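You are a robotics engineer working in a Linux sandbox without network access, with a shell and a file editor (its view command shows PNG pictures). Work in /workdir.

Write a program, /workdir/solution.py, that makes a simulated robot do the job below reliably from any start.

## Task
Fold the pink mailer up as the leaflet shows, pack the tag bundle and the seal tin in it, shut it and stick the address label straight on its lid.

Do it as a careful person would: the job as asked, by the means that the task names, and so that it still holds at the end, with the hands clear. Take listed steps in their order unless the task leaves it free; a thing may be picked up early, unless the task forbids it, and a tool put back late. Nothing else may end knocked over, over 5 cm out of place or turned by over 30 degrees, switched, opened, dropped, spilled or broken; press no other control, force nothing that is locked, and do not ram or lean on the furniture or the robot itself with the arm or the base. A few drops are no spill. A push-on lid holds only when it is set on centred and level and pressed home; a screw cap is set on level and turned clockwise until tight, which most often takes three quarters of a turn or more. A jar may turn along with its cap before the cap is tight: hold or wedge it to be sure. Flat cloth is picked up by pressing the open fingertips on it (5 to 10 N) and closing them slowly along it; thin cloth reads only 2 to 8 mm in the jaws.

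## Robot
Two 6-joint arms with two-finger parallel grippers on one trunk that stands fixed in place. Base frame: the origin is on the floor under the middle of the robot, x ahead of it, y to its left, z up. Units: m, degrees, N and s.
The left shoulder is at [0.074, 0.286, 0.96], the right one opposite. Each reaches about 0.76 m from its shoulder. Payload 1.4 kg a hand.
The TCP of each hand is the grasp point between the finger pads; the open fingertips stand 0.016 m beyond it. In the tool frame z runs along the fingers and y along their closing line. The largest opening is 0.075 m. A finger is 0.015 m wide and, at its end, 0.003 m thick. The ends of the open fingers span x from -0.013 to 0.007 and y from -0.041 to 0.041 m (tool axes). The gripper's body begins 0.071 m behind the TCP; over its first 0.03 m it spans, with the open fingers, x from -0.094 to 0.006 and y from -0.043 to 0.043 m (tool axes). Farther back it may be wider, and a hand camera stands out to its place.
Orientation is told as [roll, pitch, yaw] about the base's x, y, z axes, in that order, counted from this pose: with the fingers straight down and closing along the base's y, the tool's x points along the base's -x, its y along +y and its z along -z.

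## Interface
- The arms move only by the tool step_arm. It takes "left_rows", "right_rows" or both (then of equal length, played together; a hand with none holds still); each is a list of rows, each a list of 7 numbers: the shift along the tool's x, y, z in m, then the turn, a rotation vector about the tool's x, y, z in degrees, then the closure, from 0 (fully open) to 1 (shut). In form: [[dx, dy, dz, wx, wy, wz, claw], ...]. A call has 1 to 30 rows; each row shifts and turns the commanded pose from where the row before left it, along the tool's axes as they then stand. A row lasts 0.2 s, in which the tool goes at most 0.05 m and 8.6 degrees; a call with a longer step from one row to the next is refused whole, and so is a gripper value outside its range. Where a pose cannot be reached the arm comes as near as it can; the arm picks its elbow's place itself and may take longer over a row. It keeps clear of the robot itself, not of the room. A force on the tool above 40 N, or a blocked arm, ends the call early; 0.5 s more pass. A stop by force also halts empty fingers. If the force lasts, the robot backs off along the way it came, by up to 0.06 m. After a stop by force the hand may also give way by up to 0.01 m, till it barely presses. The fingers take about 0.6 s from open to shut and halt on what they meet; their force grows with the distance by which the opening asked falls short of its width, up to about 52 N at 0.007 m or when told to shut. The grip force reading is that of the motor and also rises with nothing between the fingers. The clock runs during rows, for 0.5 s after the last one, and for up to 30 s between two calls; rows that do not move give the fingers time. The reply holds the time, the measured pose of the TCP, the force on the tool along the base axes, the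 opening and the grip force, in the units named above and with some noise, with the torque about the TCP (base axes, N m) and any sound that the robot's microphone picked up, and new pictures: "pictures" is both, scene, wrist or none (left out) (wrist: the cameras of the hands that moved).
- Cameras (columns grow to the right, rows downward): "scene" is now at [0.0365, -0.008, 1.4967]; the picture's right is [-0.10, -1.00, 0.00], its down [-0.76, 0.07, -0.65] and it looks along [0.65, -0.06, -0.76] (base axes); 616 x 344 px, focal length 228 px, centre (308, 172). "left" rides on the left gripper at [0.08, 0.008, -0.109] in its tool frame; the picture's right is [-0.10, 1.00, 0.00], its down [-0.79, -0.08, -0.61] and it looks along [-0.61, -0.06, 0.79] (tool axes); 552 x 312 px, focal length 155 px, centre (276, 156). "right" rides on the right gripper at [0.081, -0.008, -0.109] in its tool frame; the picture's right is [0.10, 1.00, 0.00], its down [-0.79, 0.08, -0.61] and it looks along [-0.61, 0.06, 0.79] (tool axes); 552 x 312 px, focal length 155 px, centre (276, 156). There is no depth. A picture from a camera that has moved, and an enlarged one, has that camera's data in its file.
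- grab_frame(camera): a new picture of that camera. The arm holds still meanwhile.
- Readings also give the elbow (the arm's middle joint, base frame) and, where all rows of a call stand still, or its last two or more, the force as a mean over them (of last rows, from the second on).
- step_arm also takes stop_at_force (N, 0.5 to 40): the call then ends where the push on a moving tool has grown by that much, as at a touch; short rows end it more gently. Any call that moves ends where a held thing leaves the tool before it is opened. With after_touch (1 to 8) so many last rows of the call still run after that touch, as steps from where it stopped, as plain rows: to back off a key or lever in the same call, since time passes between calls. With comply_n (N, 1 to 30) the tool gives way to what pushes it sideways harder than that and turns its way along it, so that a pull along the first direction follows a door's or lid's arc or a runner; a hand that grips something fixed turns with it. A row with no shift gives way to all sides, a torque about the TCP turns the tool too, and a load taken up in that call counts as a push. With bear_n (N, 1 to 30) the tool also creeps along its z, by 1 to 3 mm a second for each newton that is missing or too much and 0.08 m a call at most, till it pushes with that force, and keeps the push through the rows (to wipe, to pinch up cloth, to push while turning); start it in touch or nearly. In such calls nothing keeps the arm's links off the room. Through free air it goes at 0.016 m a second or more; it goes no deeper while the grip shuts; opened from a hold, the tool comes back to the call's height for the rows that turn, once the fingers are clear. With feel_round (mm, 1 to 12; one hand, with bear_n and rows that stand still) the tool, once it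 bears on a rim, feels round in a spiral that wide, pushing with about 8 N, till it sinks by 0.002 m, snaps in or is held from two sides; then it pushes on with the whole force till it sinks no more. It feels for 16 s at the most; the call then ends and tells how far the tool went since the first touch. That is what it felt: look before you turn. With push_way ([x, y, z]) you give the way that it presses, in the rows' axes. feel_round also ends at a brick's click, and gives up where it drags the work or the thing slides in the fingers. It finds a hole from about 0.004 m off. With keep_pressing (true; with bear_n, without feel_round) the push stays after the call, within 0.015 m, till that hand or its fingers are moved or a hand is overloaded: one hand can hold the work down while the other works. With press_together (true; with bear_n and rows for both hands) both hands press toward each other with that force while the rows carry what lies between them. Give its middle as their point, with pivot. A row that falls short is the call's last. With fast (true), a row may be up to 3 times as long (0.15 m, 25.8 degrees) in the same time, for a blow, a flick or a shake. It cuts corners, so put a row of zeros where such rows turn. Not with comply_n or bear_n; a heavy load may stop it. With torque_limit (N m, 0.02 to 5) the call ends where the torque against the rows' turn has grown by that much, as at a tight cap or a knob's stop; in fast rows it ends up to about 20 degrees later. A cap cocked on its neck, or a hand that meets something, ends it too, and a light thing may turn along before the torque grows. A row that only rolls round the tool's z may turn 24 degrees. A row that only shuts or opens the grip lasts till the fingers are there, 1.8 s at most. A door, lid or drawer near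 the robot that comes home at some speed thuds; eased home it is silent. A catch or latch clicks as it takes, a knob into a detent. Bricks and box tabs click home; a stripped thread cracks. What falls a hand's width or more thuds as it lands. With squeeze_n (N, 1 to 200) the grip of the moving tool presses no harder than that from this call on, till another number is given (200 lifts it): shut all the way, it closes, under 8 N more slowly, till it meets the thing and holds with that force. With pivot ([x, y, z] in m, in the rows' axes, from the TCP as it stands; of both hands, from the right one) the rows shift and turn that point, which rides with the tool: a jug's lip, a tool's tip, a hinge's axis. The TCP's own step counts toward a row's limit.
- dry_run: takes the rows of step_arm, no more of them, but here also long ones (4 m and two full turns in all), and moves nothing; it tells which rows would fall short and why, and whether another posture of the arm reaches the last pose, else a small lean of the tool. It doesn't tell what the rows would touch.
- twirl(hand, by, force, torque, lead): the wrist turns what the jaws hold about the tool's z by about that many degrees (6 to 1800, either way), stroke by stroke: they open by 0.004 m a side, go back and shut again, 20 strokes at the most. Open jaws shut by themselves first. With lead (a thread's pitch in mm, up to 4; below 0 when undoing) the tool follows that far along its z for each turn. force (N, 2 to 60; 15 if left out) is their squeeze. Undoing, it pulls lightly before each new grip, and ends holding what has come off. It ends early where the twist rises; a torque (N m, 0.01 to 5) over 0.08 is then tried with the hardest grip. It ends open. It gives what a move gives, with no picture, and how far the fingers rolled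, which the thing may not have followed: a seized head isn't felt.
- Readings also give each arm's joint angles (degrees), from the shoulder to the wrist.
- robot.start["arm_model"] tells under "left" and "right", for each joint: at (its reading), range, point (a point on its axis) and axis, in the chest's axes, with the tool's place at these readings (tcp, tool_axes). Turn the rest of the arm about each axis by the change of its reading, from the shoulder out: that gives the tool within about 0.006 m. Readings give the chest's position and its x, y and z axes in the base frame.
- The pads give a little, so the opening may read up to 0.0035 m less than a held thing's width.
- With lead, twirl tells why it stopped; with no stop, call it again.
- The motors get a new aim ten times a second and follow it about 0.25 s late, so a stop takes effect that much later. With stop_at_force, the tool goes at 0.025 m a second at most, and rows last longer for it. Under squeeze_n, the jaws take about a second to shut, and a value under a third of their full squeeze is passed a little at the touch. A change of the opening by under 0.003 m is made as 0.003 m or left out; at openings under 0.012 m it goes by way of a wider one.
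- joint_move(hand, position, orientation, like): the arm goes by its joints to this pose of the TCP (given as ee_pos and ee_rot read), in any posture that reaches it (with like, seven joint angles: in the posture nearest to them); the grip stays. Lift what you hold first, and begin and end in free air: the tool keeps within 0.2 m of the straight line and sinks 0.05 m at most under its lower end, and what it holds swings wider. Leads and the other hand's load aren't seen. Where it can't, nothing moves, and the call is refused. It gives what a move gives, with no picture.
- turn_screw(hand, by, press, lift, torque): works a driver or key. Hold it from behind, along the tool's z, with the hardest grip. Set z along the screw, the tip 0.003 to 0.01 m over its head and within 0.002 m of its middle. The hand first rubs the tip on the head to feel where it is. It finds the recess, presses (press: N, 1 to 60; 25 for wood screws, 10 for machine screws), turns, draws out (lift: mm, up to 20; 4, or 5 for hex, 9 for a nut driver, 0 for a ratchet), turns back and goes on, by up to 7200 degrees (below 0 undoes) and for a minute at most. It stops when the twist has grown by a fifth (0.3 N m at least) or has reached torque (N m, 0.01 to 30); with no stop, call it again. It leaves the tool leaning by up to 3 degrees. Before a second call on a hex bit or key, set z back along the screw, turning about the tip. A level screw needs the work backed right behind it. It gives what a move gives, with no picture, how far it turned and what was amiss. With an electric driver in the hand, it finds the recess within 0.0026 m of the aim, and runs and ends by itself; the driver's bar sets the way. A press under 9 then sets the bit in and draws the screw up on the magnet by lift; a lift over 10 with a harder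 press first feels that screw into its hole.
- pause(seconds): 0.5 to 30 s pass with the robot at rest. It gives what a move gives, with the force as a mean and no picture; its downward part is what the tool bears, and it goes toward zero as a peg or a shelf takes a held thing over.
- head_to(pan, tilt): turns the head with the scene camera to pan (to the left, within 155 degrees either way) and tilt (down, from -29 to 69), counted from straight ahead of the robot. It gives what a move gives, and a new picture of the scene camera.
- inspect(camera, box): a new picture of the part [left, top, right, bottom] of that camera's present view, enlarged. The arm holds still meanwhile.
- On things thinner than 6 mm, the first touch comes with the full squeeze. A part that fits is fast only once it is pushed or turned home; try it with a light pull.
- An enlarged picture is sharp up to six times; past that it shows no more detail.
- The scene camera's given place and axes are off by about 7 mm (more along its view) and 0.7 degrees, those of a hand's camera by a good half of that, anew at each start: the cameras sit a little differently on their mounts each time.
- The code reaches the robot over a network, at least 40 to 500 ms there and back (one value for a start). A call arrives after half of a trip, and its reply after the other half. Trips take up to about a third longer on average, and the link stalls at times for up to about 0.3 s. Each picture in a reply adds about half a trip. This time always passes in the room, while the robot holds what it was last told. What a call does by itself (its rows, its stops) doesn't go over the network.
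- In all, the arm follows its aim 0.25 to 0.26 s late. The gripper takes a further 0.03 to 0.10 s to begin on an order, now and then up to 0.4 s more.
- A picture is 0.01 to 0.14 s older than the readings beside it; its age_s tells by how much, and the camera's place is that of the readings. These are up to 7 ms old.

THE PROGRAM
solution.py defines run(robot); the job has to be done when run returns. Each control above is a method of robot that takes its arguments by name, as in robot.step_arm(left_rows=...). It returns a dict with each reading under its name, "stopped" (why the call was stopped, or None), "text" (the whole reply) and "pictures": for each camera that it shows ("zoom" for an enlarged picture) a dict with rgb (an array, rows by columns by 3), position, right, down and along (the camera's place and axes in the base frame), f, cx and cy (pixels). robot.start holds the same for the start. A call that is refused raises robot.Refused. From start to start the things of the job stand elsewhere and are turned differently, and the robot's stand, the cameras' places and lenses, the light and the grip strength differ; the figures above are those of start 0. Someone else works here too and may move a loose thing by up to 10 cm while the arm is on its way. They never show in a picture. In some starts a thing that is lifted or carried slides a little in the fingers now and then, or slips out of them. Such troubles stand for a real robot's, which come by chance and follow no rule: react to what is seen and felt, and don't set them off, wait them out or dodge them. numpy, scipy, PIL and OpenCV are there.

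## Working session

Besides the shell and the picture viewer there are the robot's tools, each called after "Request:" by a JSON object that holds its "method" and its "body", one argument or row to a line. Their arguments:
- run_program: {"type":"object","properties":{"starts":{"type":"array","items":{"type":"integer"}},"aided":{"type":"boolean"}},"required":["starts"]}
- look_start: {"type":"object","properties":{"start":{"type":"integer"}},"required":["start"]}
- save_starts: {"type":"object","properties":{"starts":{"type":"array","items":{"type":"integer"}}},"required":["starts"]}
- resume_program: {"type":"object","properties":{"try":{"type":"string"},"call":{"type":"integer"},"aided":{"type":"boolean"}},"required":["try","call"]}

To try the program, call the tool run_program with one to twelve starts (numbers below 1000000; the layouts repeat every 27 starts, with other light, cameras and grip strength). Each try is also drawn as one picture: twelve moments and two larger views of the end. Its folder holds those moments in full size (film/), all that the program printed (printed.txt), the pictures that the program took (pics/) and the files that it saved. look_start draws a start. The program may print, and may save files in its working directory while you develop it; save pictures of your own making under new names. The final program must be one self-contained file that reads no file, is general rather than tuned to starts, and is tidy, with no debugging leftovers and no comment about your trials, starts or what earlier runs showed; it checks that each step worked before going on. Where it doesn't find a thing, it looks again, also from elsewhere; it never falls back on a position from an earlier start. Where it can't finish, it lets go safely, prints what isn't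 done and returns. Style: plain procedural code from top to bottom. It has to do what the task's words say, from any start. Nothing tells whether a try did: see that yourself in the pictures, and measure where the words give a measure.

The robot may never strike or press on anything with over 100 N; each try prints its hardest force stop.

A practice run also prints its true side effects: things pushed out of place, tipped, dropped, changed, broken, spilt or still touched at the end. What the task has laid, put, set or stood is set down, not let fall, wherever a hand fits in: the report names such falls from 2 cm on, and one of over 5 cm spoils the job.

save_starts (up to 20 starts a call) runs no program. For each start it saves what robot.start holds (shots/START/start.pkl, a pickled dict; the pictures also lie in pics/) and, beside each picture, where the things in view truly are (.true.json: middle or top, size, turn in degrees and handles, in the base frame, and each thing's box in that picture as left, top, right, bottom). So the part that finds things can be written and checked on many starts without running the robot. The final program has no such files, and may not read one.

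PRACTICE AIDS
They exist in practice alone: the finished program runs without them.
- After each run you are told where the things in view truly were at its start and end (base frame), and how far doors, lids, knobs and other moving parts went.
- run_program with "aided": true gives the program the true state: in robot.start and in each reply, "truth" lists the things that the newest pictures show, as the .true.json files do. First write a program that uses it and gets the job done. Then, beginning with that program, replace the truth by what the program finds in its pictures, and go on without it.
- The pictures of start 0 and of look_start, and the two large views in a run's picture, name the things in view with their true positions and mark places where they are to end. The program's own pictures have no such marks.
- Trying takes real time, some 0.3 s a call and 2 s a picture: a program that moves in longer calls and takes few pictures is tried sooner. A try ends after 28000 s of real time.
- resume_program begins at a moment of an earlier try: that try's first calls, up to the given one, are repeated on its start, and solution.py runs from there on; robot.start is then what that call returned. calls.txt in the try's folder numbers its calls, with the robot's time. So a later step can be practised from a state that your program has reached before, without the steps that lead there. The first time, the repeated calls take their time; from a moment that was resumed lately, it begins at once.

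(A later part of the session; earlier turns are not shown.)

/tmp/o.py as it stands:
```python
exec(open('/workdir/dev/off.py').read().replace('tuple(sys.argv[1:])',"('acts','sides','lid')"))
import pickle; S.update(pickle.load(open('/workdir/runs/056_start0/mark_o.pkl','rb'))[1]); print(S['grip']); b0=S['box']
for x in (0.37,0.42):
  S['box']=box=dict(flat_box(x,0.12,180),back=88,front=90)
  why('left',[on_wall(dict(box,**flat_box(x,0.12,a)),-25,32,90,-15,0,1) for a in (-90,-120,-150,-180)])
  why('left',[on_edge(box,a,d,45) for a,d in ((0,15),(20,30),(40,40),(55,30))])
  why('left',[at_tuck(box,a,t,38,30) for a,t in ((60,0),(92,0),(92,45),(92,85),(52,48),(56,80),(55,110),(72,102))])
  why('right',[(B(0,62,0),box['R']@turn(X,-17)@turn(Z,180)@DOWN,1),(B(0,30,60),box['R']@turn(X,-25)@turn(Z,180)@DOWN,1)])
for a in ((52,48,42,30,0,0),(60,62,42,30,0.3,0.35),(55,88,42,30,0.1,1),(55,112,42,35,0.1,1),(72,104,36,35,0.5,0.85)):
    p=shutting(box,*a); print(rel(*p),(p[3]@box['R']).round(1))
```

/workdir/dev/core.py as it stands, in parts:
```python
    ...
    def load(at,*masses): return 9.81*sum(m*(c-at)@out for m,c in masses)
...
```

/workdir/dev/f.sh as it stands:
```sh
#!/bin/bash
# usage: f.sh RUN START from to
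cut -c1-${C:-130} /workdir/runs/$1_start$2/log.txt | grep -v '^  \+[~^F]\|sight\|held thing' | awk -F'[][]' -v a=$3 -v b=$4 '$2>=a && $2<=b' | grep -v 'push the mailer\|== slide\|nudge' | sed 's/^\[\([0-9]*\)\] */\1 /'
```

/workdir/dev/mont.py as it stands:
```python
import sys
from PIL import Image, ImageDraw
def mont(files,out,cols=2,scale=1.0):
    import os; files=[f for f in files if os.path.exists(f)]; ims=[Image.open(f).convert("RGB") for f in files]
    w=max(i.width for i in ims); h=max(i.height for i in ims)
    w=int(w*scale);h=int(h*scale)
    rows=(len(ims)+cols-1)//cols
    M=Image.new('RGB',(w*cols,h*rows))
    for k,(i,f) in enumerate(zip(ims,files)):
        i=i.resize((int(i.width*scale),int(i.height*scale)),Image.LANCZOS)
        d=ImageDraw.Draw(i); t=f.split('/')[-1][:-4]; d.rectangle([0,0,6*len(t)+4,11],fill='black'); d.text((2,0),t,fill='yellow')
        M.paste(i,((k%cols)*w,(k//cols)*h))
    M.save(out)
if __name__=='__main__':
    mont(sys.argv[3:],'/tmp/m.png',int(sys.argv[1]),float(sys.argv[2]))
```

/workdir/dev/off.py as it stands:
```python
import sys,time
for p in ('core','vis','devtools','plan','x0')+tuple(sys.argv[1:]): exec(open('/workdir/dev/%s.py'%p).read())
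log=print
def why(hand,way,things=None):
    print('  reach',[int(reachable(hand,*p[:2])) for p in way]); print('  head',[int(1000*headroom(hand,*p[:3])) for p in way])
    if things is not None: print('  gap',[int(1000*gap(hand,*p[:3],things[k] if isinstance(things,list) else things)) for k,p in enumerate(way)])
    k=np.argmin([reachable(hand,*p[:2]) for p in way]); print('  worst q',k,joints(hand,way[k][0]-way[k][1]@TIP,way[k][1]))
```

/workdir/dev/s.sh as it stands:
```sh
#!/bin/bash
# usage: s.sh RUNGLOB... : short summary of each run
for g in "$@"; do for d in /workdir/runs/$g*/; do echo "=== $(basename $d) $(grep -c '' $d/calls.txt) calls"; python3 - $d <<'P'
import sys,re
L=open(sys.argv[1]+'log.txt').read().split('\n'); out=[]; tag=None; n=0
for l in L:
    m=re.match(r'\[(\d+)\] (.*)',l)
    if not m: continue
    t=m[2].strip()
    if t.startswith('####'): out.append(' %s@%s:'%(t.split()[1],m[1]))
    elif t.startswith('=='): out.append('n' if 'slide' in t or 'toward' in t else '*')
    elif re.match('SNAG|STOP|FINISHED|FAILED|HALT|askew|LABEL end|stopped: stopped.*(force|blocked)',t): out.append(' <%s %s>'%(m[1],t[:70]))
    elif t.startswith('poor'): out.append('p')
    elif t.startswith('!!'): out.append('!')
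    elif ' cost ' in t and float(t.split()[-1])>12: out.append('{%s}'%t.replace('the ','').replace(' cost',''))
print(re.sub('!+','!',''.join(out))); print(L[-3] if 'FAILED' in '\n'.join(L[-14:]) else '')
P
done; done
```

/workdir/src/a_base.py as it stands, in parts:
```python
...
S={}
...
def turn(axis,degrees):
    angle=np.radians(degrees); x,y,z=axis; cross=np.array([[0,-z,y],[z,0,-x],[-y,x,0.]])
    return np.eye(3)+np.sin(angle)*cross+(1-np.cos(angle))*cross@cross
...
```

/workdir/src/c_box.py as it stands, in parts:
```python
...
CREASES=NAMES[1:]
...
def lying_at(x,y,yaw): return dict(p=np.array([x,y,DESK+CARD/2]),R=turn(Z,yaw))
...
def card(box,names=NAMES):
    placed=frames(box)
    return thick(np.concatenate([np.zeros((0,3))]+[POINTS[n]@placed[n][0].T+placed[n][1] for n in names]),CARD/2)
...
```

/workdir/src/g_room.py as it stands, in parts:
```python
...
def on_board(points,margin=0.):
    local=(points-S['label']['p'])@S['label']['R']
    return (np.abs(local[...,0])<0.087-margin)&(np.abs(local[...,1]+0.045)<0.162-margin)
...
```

```bash
cd /workdir; dev/s.sh 092 | cut -c1-420; echo; C=150 dev/f.sh 092 12 100 215 | grep -v 'cost [0-9]\.'
```

```text
=== 092_start11 750 calls
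 ready@0: back@75:*nnnnnnnnnnnnnn <242 SNAG could not slide the blank to the desk's edge>*nnnnnnnnnnnnnn <411 SNAG could not slide the blank to the desk's edge>*nnnnnnnnnnnnnn <580 SNAG could not slide the blank to the desk's edge>*nnnnnnnnnnnnnn <748 SNAG could not slide the blank to the desk's edge> <749 FAILED                ^^^^^^^^^^^^^^^^^^^^^^^^^^^^^^^^^^^^^>
RuntimeError: could not lift the lid
=== 092_start12 205 calls
 ready@0: back@76:*nnn half@148:* front@163:* over@182:* bright@200:*{prop back wall 30.5} <200 SNAG found no room to prop the back wall>*{prop back wall 30.1} <201 SNAG found no room to prop the back wall>*{prop back wall 30.0} <202 SNAG found no room to prop the back wall>*{prop back wall 30.2} <203 SNAG found no room to prop the back wall> <204 FAILED     ^^^^^^^^^^^^^^^^^^^^^^^^^^^^^^^^^^^^^>
RuntimeError: could not fold the right back ear
=== 092_start13 551 calls
 ready@0: back@76:*nnn half@147:* front@163:* over@182:* bright@198:*{prop back wall 19.4} bleft@218:* fright@238:* fleft@256:* sleft@276:*{hold mailer 21.5} <312 stopped: stopped in row 5 (left hand): the force on the tool passed it> <312 STOP []> <312 SNAG the arms were stopped: stopped in row 5 (left hand): the force on>*{hold mailer 20.5}p*{hold mailer 20.5}*{hold mailer 19.9} <550 FAILED         ^^^^^^^^^^^^^^^^
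RuntimeError: could not close the left side
=== 092_start15 572 calls
 ready@0: back@76:*nn half@135:* front@152:* over@171:* bright@189:*{prop back wall 15.9} bleft@207:* fright@227:* fleft@245:* sleft@265:*{hold mailer 18.2}*{hold mailer 18.8}*{hold mailer 18.1}*{hold mailer 17.0} <571 FAILED         ^^^^^^^^^^^^^^^^^^^^^^^^^^^^^^^^^^^^^>
RuntimeError: could not close the left side
=== 092_start17 570 calls
 ready@0: back@75:*nnnnn{pinch wing 17.2}{tilt blank 25.5}!{pinch wing 17.2}! half@173:*{bend back wall over 36.4}! front@190:* over@209:*{bend back wall over 15.3} bright@227:*{prop back wall 14.9} bleft@246:* fright@265:* fleft@283:* sleft@303:*{hold mailer 17.5} <342 stopped: stopped in row 3 (left hand): the force on the tool passed it> <342 STOP []> <342 SNAG the arms were stopped: stopped in row 3 (left hand): 
RuntimeError: could not close the left side
=== 092_start2 590 calls
 ready@0: back@75:*nnnn half@156:*! front@172:* over@191:* bright@210:*{prop back wall 12.7} bleft@228:* fright@248:* fleft@266:* sleft@286:*{hold mailer 19.2}*{hold mailer 20.2}pp*{hold mailer 13.8}*{hold mailer 19.0} <589 FAILED         ^^^^^^^^^^^^^^^^^^^^^^^^^^^^^^^^^^^^^>
RuntimeError: could not close the left side
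=== 092_start4 571 calls
 ready@0: back@76:*nnnp half@147:* front@165:* over@185:* bright@203:* bleft@223:*{prop back wall 39.8} <223 SNAG found no room to prop the back wall>* fright@245:** fleft@273:*{hold front wall 17.7} sleft@293:*{hold mailer 19.9}p <333 stopped: stopped in row 4 (left hand): the force on the tool passed it> <333 STOP []> <333 SNAG the arms were stopped: stopped in row 4 (left hand): the force on>*{hold mailer 18.2}pp*
RuntimeError: could not close the right side
=== 092_start7 381 calls
 ready@0:n back@157:*n half@204:* front@222:* over@241:*p**! bright@287:* bleft@303:**** <380 FAILED      ^^^^^^^^^^^^^^^^^^^^^^^^^^^^^^^^^^^^^>
RuntimeError: could not fold the left back ear

100 look (255 136 -83 t0) 0.89 T(253 140 751 -84 t0) 
112 look (253 133 -88 t0) 0.89 T(251 137 751 -89 t0) 
118 tilted [2.829 0.777 0.322 1.213]
118 seesaw T(251 136 753 -89 t3)  front -4
118 seesaw right lag [ 2  1 -1] push 1.5
120 tilted [0.506 0.045 0.262 4.45 ]
120 seesaw T(250 137 757 -89 t6)  front -4
120 seesaw right lag [ 2  2 -2] push 1.5
122 tilted [-1.837  0.712  0.588 11.666]
122 seesaw T(249 137 764 -89 t13)  front -4
122 seesaw right lag [ 2  3 -3] push 1.5
124 tilted [-1.797  0.028 -0.109 22.872]
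124 seesaw T(245 137 774 -89 t24)  front -5
124 seesaw right lag [ 1  5 -2] push 1.5
128 grip left left wing [-0.098  0.182  0.   ] opening 0.0011
129 peek T(246 138 771 -89 t21)  front -7 LG 22
134 look (385 125 -67 t-1) 0.71 T(384 128 757 -68 t4)  back 6/22 lid 9/0 tuck 5/0 LBE 0/12 LG 19/26
137 hold right lag [1 0 4] push 15.0
140 peek T(383 129 752 -67 t1)  back 67 lid 7 LG 21
148 look (385 126 -68 t0) 0.81 T(385 129 751 -68 t0)  back 31/36 LG 8/15
148 #### half  t=261 real=269
148 == raise the back wall
152 hold right lag [-2  3  8] push 15.0
157 bend left lag [0 0 0] push 1.1
158 peek T(385 129 751 -68 t0)  back 108 lid 7 LG 8
163 look (385 126 -67 t0) 0.84 T(385 129 751 -68 t0)  back 55 LG 8/0
163 #### front  t=309 real=353
163 == raise the front wall
171 look (398 132 -68 t44) 0.83 T(397 134 789 -68 t44)  back ?/47 lid ?/9 tuck ?/8 RBE ?/7 LG 8/0
175 opening 0.0014
176 peek T(375 126 779 -68 t30)  front 60 back 48
178 peek T(393 135 752 -80 t0)  front 88 back 48
182 look (410 136 -77 t0) 0.82 T(407 137 751 -78 t0)  front 48 back 48/44 lid ?/15 tuck ?/13 LG 8/0
182 #### over  t=358 real=430
182 == stand the back wall up
187 hold right lag [-4  1  8] push 15.0
194 bend left lag [ 1 16 -4] push 3.2
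195 peek T(407 137 751 -78 t0)  front 36 back 146 lid 31 RBE -13 LBE -13 LG 8
200 look (409 136 -78 t0) 0.90 T(407 137 751 -78 t0)  front ?/36 back 89 lid 15 tuck 26 LG 8
200 #### bright  t=407 real=532
200 == fold the right back ear
200 prop the back wall cost 30.5
200 SNAG found no room to prop the back wall
201 look (409 136 -78 t0) 0.89 T(407 137 751 -78 t0)  front ?/36 back 89 lid 15 tuck 26 LG 8
201 == fold the right back ear
201 prop the back wall cost 30.1
201 SNAG found no room to prop the back wall
202 look (409 136 -78 t0) 0.88 T(407 137 751 -78 t0)  front ?/36 back 89 lid 15 tuck 26 LG 8
202 == fold the right back ear
202 prop the back wall cost 30.0
202 SNAG found no room to prop the back wall
203 look (409 136 -78 t0) 0.90 T(407 137 751 -78 t0)  front ?/36 back 89 lid 15 tuck 26 LG 8
203 == fold the right back ear
203 prop the back wall cost 30.2
203 SNAG found no room to prop the back wall
204 look (409 136 -78 t0) 0.90 T(407 137 751 -78 t0)  front ?/36 back 89 lid 15 tuck 26 LG 8
204 FAILED     ^^^^^^^^^^^^^^^^^^^^^^^^^^^^^^^^^^^^^
```

```bash
cd /workdir; C=150 dev/f.sh 092 7 150 400 | grep -v 'cost [0-9]\.\|hold right lag' | head -60
```

```text
152 look (354 198 -81 t0) 0.92 T(356 193 751 -82 t0) 
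152 flaws 9 [-9.776 -1.828  9.71 ] [-2.371  2.31  -0.64 ]
153 head [ 0.631 12.363 -5.099 -0.915 -1.15   2.417] {'agreeing': 158, 'share': 0.6196078431372549, 'doubt': array([0.001, 0.001, 0.002, 0.458, 0.26
155 survey label [ 0.529 -0.22 ] -170 1.49 ([0.52, -0.235], -171.0) edge 0.029 0.297
157 look (355 200 -80 t0) 0.93 T(356 193 751 -82 t0) 
157 #### back  t=238 real=216
157 == lift the lid
169 look (349 205 -85 t0) 0.94 T(349 197 751 -86 t0) 
176 tilted [-4.322  1.024  6.743 16.649]
176 seesaw T(341 202 767 -82 t19)  front -4
176 seesaw right lag [-1  3  4] push 1.5
178 tilted [-2.772  3.739  2.631 22.357]
178 seesaw T(336 204 773 -81 t26)  front -4
178 seesaw right lag [-2  3  5] push 1.5
182 grip left left wing [-0.098  0.182  0.   ] opening 0.0011
183 peek T(337 204 770 -80 t24)  front -7 LG 32
188 look (384 207 -70 t-3) 0.86 T(384 199 755 -71 t3)  back 6/11 lid 9 RBE 0/13 LG 26
196 peek T(383 200 751 -70 t0)  back 68 lid 5 LG 26
204 look (382 208 -69 t0) 0.92 T(384 200 751 -71 t0)  back 31 LG 14
204 #### half  t=341 real=364
204 == raise the back wall
215 bend left lag [ 1  1 -3] push 0.9
216 peek T(384 200 751 -71 t0)  back 106 lid 8 LG 14
222 look (383 208 -69 t0) 0.93 T(384 200 751 -71 t0)  back 54 LG 14
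222 #### front  t=392 real=456
222 == raise the front wall
230 look (403 215 -69 t50) 0.91 T(404 207 794 -71 t50)  back 50 LG 14
234 opening 0.0011
235 peek T(387 201 789 -70 t42)  front 47 back 48
237 peek T(375 198 755 -81 t3)  front 85 back 48
241 look (385 207 -76 t0) 0.83 T(386 199 751 -78 t0)  front 46 back 50 LG 14/18
241 #### over  t=439 real=536
241 == stand the back wall up
250 bend left lag [3 4 6] push 2.2
251 peek T(310 176 751 -53 t0)  back 64 LG 14
256 poor look 0.29 T(308 175 751 -52 t0)  front ?/25 back 54/8 lid 1/12 RFE ?/10 RR ?/10 LG 14/0
258 look (308 179 -50 t0) 0.87 T(308 175 751 -52 t0)  front ?/45 back 54/58 LG 14/9
258 == stand the back wall up
258 == move the mailer into place
263 grip right front [ 0.025 -0.088  0.   ] opening 0.0015
269 look (404 221 -85 t0) 0.83 T(405 214 751 -87 t0)  front 47 back 50/54 LG 14/17
275 !! reach left [0.572 0.335 0.864] -0.061000556304935394 0.1337111749322838
280 bend left lag [-1 11 -4] push 2.2
281 peek T(405 214 751 -87 t0)  front 47 back 144 lid 23 RBE -8 LBE -8 LG 14
287 look (403 222 -85 t0) 0.83 T(405 214 751 -87 t0)  front 47 back 84 lid 10 LG 14
287 #### bright  t=569 real=793
287 == fold the right back ear
287 prop the back wall cost 11.4
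290 hold left lag [1 1 2] push 14.0
296 bend right lag [  4 -11 -10] push 1.5
297 peek T(405 214 751 -87 t0)  front 47 back 64 lid 10 RBE 144
303 look (405 222 -86 t0) 0.83 T(406 214 751 -87 t0)  front 47 back 61 lid 9/0 RBE ?/88 LG 14/18
303 #### bleft  t=618 real=878
303 == fold the left back ear
315 bend left lag [-9  5  8] push 1.5
316 peek T(407 212 751 -88 t0)  front 47 back 35 RBE 84
323 look (404 220 -86 t0) 0.81 T(407 212 751 -88 t0)  front 47 back 35/43 lid 8/0 RBE ?/88 LG 14
323 == fold the left back ear
334 bend left lag [-4 -2  2] push 1.5
335 peek T(407 212 751 -88 t0)  front 47 back 29 RBE 84
```

```bash
cd /workdir; python3 dev/mont.py 3 1 runs/092_start12/v176* runs/092_start12/v178* runs/092_start12/v182* runs/092_start12/v195* runs/092_start7/v251* runs/092_start7/v297* runs/092_start7/v316* runs/092_start7/v335* runs/092_start11/v075*; grep -a 'nudge\|look' runs/092_start11/log.txt | head -24 | cut -c1-130
```

```text
[70]   look (457 32 -88 t0) 0.75 T(455 35 751 -88 t0) 
[75]   look (448 34 -89 t0) 0.78 T(455 35 751 -88 t0) 
[75] nudge left now 12.5 (-123+104j) to (439+13j) -83.0
[84]     nudge left lag [1 1 1] push 2.9
[87]   look (435 14 -83 t0) 0.85 T(442 14 751 -82 t0) 
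[87] nudge right now 11.9 (152+53j) to (438+40j) -92.0
[96]     nudge right lag [  1 -15  -1] push 5.1
[99]   look (443 33 -89 t0) 0.77 T(451 33 751 -88 t0) 
[99] nudge left now 12.1 (-158+53j) to (436+16j) -83.0
[108]     nudge left lag [-3  8  1] push 2.1
[111]   look (430 10 -82 t0) 0.85 T(437 10 751 -81 t0) 
[111] nudge right now 11.7 (152+53j) to (434+52j) -96.0
[120]     nudge right lag [  2 -17  -1] push 5.1
[123]   look (445 49 -95 t0) 0.75 T(451 50 751 -94 t0) 
[123] nudge left now 11.9 (-177+52j) to (440+40j) -92.0
[132]     nudge left lag [-2  7  2] push 1.7
[135]   look (436 37 -91 t0) 0.76 T(442 37 751 -90 t0) 
[135] nudge left now 11.2 (-158+53j) to (428+19j) -86.0
[144]     nudge left lag [-4  5  2] push 2.4
[147]   look (423 18 -85 t0) 0.82 T(429 18 751 -85 t0) 
[147] nudge right now 10.7 (135+81j) to (431+39j) -91.0
[156]     nudge right lag [-2  0 -1] push 3.4
[159]   look (437 40 -92 t0) 0.75 T(443 40 751 -91 t0) 
[159] nudge left now 11.2 (-125+203j) to (427+15j) -85.0
```

View /tmp/m.png

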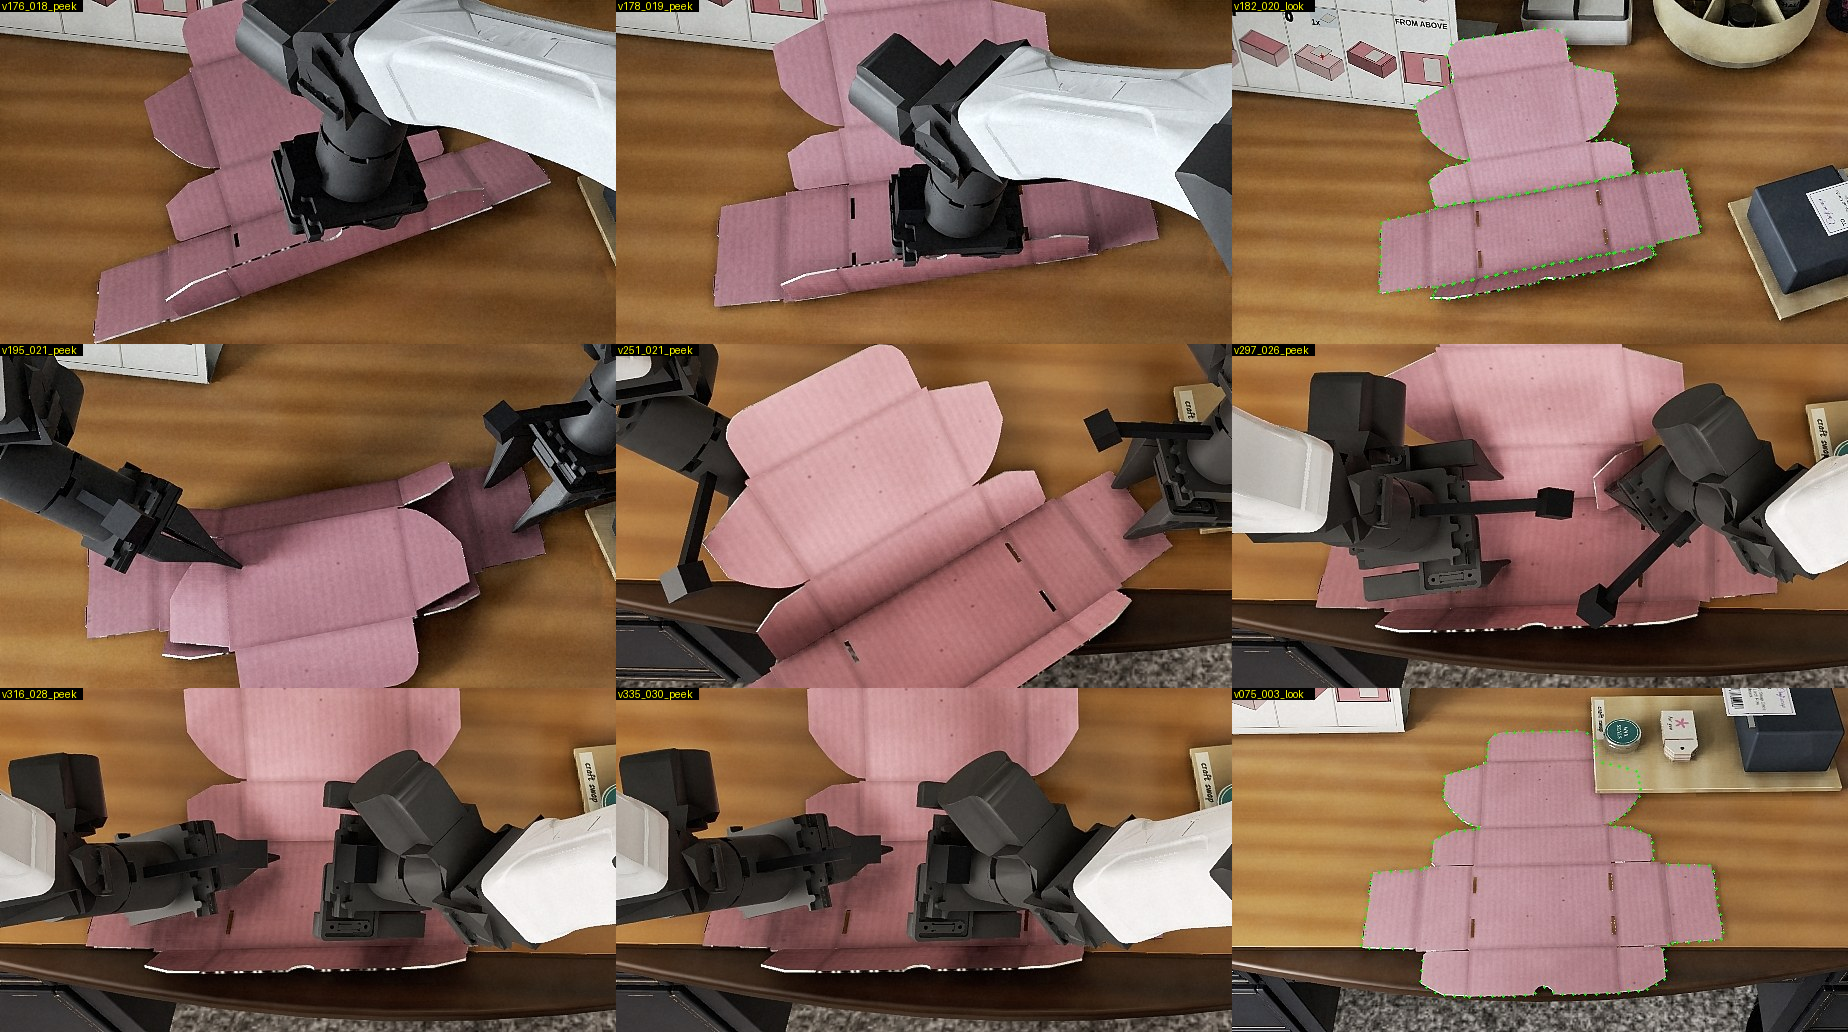

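```bash
cd /workdir; cat src/g_room.py | sed -n '1,111p' | grep -n 'def \|^[A-Z_]*=' | cut -c1-170; cat > /tmp/t.py <<'E'
exec(open('/workdir/dev/o.py').read())
for k in range(27):
    f=glob.glob('shots/%d/pics/*scene.true.json'%k)[0]; J=json.load(open(f)); J=J if isinstance(J,list) else J.get('things',J)
    T={t['name']:t for t in J}; m=T['pink mailer']; L=T.get('address label')
    if not L: print(k,'no label'); continue
    box=dict(lying_at(*m['centre'][:2],m['yaw']),**dict.fromkeys(CREASES,0)); S['label']=dict(p=np.array(L['centre']),R=turn(Z,L['yaw']))
    P=card(box)[:,:3]; u=on_board(P,0.0)
    if u.any(): print(k,m['centre'],m['yaw'],u.sum(),((P[u]-box['p'])@box['R']*1000).mean(0).round(), [mg for mg in (-0.01,-0.02,-0.03,-0.04) if on_board(P,mg).any()])
E
python3 /tmp/t.py; python3 dev/mont.py 3 1 runs/092_start12/v158* runs/092_start12/v163* runs/092_start12/v171* runs/092_start17/v1[45]*peek* runs/092_start17/v173*
```

```text
2:BOARD_TOP=DESK+0.009
3:FEEDER_TOP=BOARD_TOP+0.075
4:def rectangle(left,right,near,far): return np.array([(left,near),(right,near),(right,far),(left,far)])/1000
5:def disc(radius): return np.array([turn(Z,a)[:2,0] for a in range(0,360,15)])*radius/1000
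6:def grid(centre,half,cell,z):
9:def overhead(cam,image,points):
13:def stencil(outline,hole,yaw,cell,size):
19:def colours(cam):
27:LOOKS={'label':(360,[('white',1,rectangle(-30,30,-42.5,42.5),None),('white',-0.6,rectangle(-38,38,-50,50),rectangle(-30,30,-42.5,42.5)),('dark',0.7,rectangle(-58,58,-1
32:def search(name,cam,centre,half,cell,yaws):
39:def locate(name,cam,centre,half):
43:def placed(thing,points): return thing['p']+points@thing['R'].T
44:def block(xs,ys,zs): return np.array([(x,y,z) for x in xs for y in ys for z in zs],float)/1000
45:def place_feeder(label):
50:def front_edge(cam):
64:def inside_edge(points): return points@S['edge'][0]-S['edge'][1]
65:def on_board(points,margin=0.):
68:def map_desk(cam):
80:def space(places):
83:def snapshot(centre=None,half=0.):
89:def robot_in(cam):
96:def enlarged(centre,half):
100:def middle_of(box,cam):
104:def find_mailer(box,cam):
11 no label
```

View /tmp/m.png

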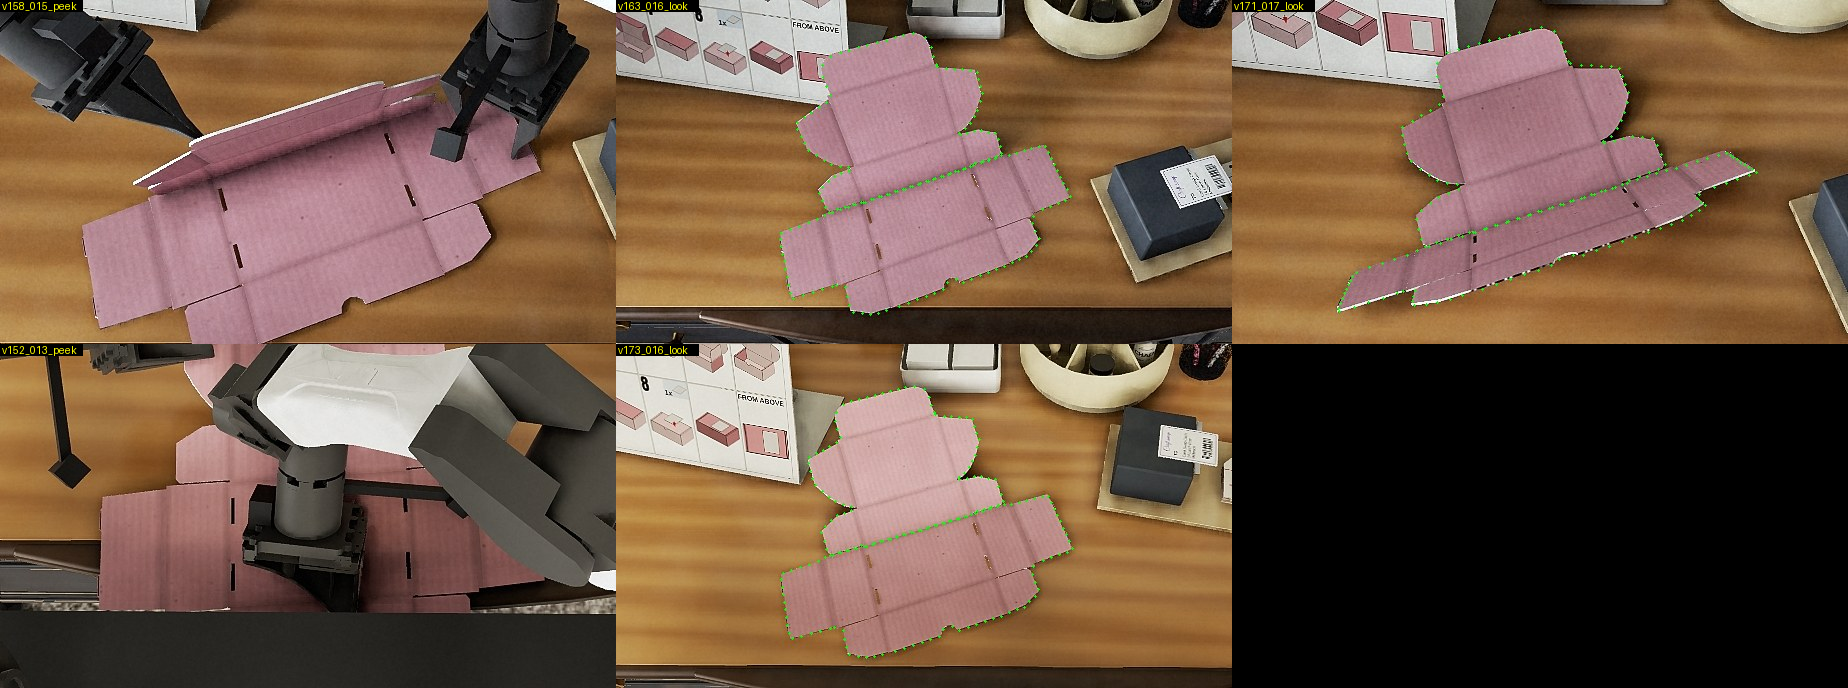

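```bash
cd /workdir; sed -n '45,111p' src/g_room.py; python3 dev/mont.py 2 1.3 runs/092_start12/v07*room* runs/092_start17/v07*room*; python3 - <<'E'
import json,glob
for k in range(27):
    f=glob.glob('/workdir/shots/%d/pics/*scene.true.json'%k)[0]; J=json.load(open(f)); J=J if isinstance(J,list) else J.get('things',J)
    print(k,[(t['name'][:9],[round(v,2) for v in t['centre'][:2]],round(t['yaw'])) for t in J if 'leaf' in t['name'] or 'board' in t['name'] or 'feeder' in t['name']])
E
```

```text
def place_feeder(label):
    """Note the feeder, which stands under the label's inner end, and the label's sticky free end."""
    sides=np.linspace(-60,60,9); points=block(sides,sides+41,(0,-20,-40,-60)); shell=(np.abs(points[:,:2]-[0,0.041]).max(1)>0.059)|(points[:,2]==0)
    end=np.r_[block(range(-36,37,12),[-26],[0]),block(range(-30,31,10),[-42],[0])]
    S['label']=label; S['feeder']=thick(placed(label,points[shell]),0.002); S['room']=np.r_[S['fixed'],S['feeder'],thick(placed(label,end),0.003)]
def front_edge(cam):
    """The desk's front edge, as its inward normal and that normal's product with its points."""
    light=tints(cam['rgb'])[2]; top=cam['wood']*ramp(light/np.median(light[cam['wood']>0.5]),0.55,0.75)
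    points=grid((0.45,0),0.45,0.002,DESK)[50:250,50::3]; wood,pink=overhead(cam,top,points),overhead(cam,cam['pink'],points); found=[]
    for j in range(wood.shape[1]):
        i=np.argmax(np.convolve(wood[:,j],np.ones(15)/15,'valid')>0.8)
        if i>10 and pink[i-10:i+5,j].mean()<0.2 and wood[i-10:i-4,j].max()<0.3: found.append(points[i+8,j]-X*0.002*(wood[i-6:i+9,j].sum()-0.5))
    if len(found)<12: raise RuntimeError('found no edge of the desk')
    found=np.array(found); pairs=np.random.default_rng(0).integers(len(found),size=(200,2))
    normals=[unit(np.cross(found[max(pair)]-found[min(pair)],Z)) for pair in pairs if pair[0]!=pair[1]]; starts=[found[a] for a,b in pairs if a!=b]
    on_line=max((np.abs((found-start)@normal)<0.003 for normal,start in zip(normals,starts)),key=np.sum)
    slope,at=np.polyfit(found[on_line,1],found[on_line,0],1); normal=unit([1,-slope,0])
    # A dark moulding carries the top on beyond the veneer.
    return normal,normal[0]*at-0.057
def inside_edge(points): return points@S['edge'][0]-S['edge'][1]
def on_board(points,margin=0.):
    local=(points-S['label']['p'])@S['label']['R']
    return (np.abs(local[...,0])<0.087-margin)&(np.abs(local[...,1]+0.045)<0.162-margin)
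def map_desk(cam):
    """Note how much room each place on the desk has, and where things stand in the hands' way."""
    points=grid((0.4,0),0.7,0.005,DESK); label=S['label']
    bare=(overhead(cam,cam['wood'],points)>0.4)|(overhead(cam,cv2.dilate(silhouette(frames(S['box']),cam),np.ones((7,7))),points)>0.1)|(inside_edge(points)<0.2)
    clutter=cv2.morphologyEx((~bare).astype('u1'),cv2.MORPH_OPEN,np.ones((4,4)))>0
    # The board's things hide the desk behind them, but nothing stands there.
    shade=np.zeros(cam['pink'].shape,'u1'); corners=placed(label,np.r_[block((-90,90),(-210,120),(-84,-55)),block((-65,65),(-45,105),[0])])
    cv2.fillConvexPoly(shade,cv2.convexHull(project(cam,corners).astype('i4')),1); clutter&=overhead(cam,cv2.dilate(shade,np.ones((5,5))),points)<0.1
    S['space']=distance_transform_edt(~(clutter|on_board(points)))*0.005
    rim=points[(np.abs(distance_transform_edt(clutter)-3)<0.5)&(np.abs(points[...,1])<0.62)&(points[...,0]<0.82)]; rim=rim[np.unique(np.round(rim/0.035),axis=0,return_index=True)[1]]
    S['fixed']=np.concatenate([thick(rim+Z*z+X*0.2*z,0.02) for z in (0.02,0.07,0.12,0.17,0.22)])
    place_feeder(label)
def space(places):
    """The distance to the nearest thing on the desk, from places given as x + iy."""
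    return sample(S['space'],np.stack([places.imag+0.7,places.real+0.3],-1)/0.005)
def snapshot(centre=None,half=0.):
    """A picture of the head camera: all of it, or enlarged to what lies within half of centre."""
    if centre is None: picture=S['robot'].grab_frame(camera='scene')['pictures']['scene']
    else: picture=enlarged(centre,half)
    cam=shifted(camera(picture),*S['head flaw'])
    return prepared(dict(cam,robot=robot_in(cam)))
def robot_in(cam):
    """A generous mask of where the arms and their mounting plate show in a picture."""
    mask=np.zeros(cam['rgb'].shape[:2],'u1'); cv2.fillConvexPoly(mask,project(cam,block((60,160),(-450,450),[865])[[0,1,3,2]]).astype('i4'),1)
    for hand in HANDS:
        balls=shape(hand,*where(hand),S[hand]['claw']); sizes=cam['f']*(balls[:,3]*1.4+0.016)/np.maximum((balls[:,:3]-cam['p'])@cam['R'][:,2],0.1)
        for (u,v),size in zip(np.clip(project(cam,balls[:,:3]),-9999,9999),sizes): cv2.circle(mask,(int(u),int(v)),int(size),1,-1)
    return mask
def enlarged(centre,half):
    cam=S['head']; height,width=cam['rgb'].shape[:2]; tall=np.clip(cam['f']*half/((centre-cam['p'])@cam['R'][:,2]),height/12,height/2); size=np.array([tall*width/height,tall])
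    middle=np.clip(project(cam,centre),size,[width,height]-size)
    return S['robot'].inspect(camera='scene',box=[int(v) for v in (*(middle-size),*(middle+size))])['pictures']['zoom']
def middle_of(box,cam):
    """Where to point the head camera, and how widely, to see all of the mailer."""
    points=card(box)[:,:3]; uv=project(cam,points); low,high=uv.min(0),uv.max(0); depth=(box['p']-cam['p'])@cam['R'][:,2]
    return cam['p']+depth*cam['R']@[*((low+high)/2-cam['centre'])/cam['f'],1],max((high-low)*[0.56,1])/2*depth/cam['f']+0.045
def find_mailer(box,cam):
    """Where on the desk a mailer in this state lies, from a wide picture."""
    points=grid((0.42,0.05),0.5,0.005,DESK); pink=cv2.morphologyEx((overhead(cam,cam['pink'],points)>0.5).astype('u1'),cv2.MORPH_OPEN,np.ones((5,5)))
    count,patches,sizes,_=cv2.connectedComponentsWithStats(pink)
    if count<2: raise RuntimeError('cannot see the mailer')
    centre=points[patches==1+sizes[1:,cv2.CC_STAT_AREA].argmax()].mean(0); box=dict(box,p=box['p']*Z+centre*[1,1,0])
    options=[refined(state,cam,[0.03,0.03,8,0.01]+[0.01]*len(CREASES),(6,4,3))[0] for state in best_places(box,cam,0.16,range(0,360,5))[:6]]
    return max(options,key=lambda state:likeness(state,cam))
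0 [('label fee', [0.48, -0.22], -18)]
1 [('label fee', [0.46, -0.15], 33)]
2 []
3 [('swap good', [0.42, -0.26], -165), ('label fee', [0.44, -0.34], -165)]
4 []
5 [('label fee', [0.52, -0.18], 19)]
6 []
7 []
8 []
9 [('label fee', [0.47, -0.18], 29)]
10 [('swap good', [0.49, -0.18], -106), ('label fee', [0.57, -0.2], -106)]
11 []
12 [('label fee', [0.39, -0.21], 19), ('swap good', [0.41, -0.29], 19)]
13 []
14 [('swap good', [0.51, -0.23], -75), ('label fee', [0.59, -0.2], -75)]
15 []
16 [('label fee', [0.42, -0.38], 144), ('swap good', [0.47, -0.31], 144)]
17 []
18 []
19 [('label fee', [0.51, -0.1], 8)]
20 []
21 []
22 []
23 [('label fee', [0.48, -0.28], 122)]
24 []
25 [('label fee', [0.46, -0.39], -177)]
26 []
```

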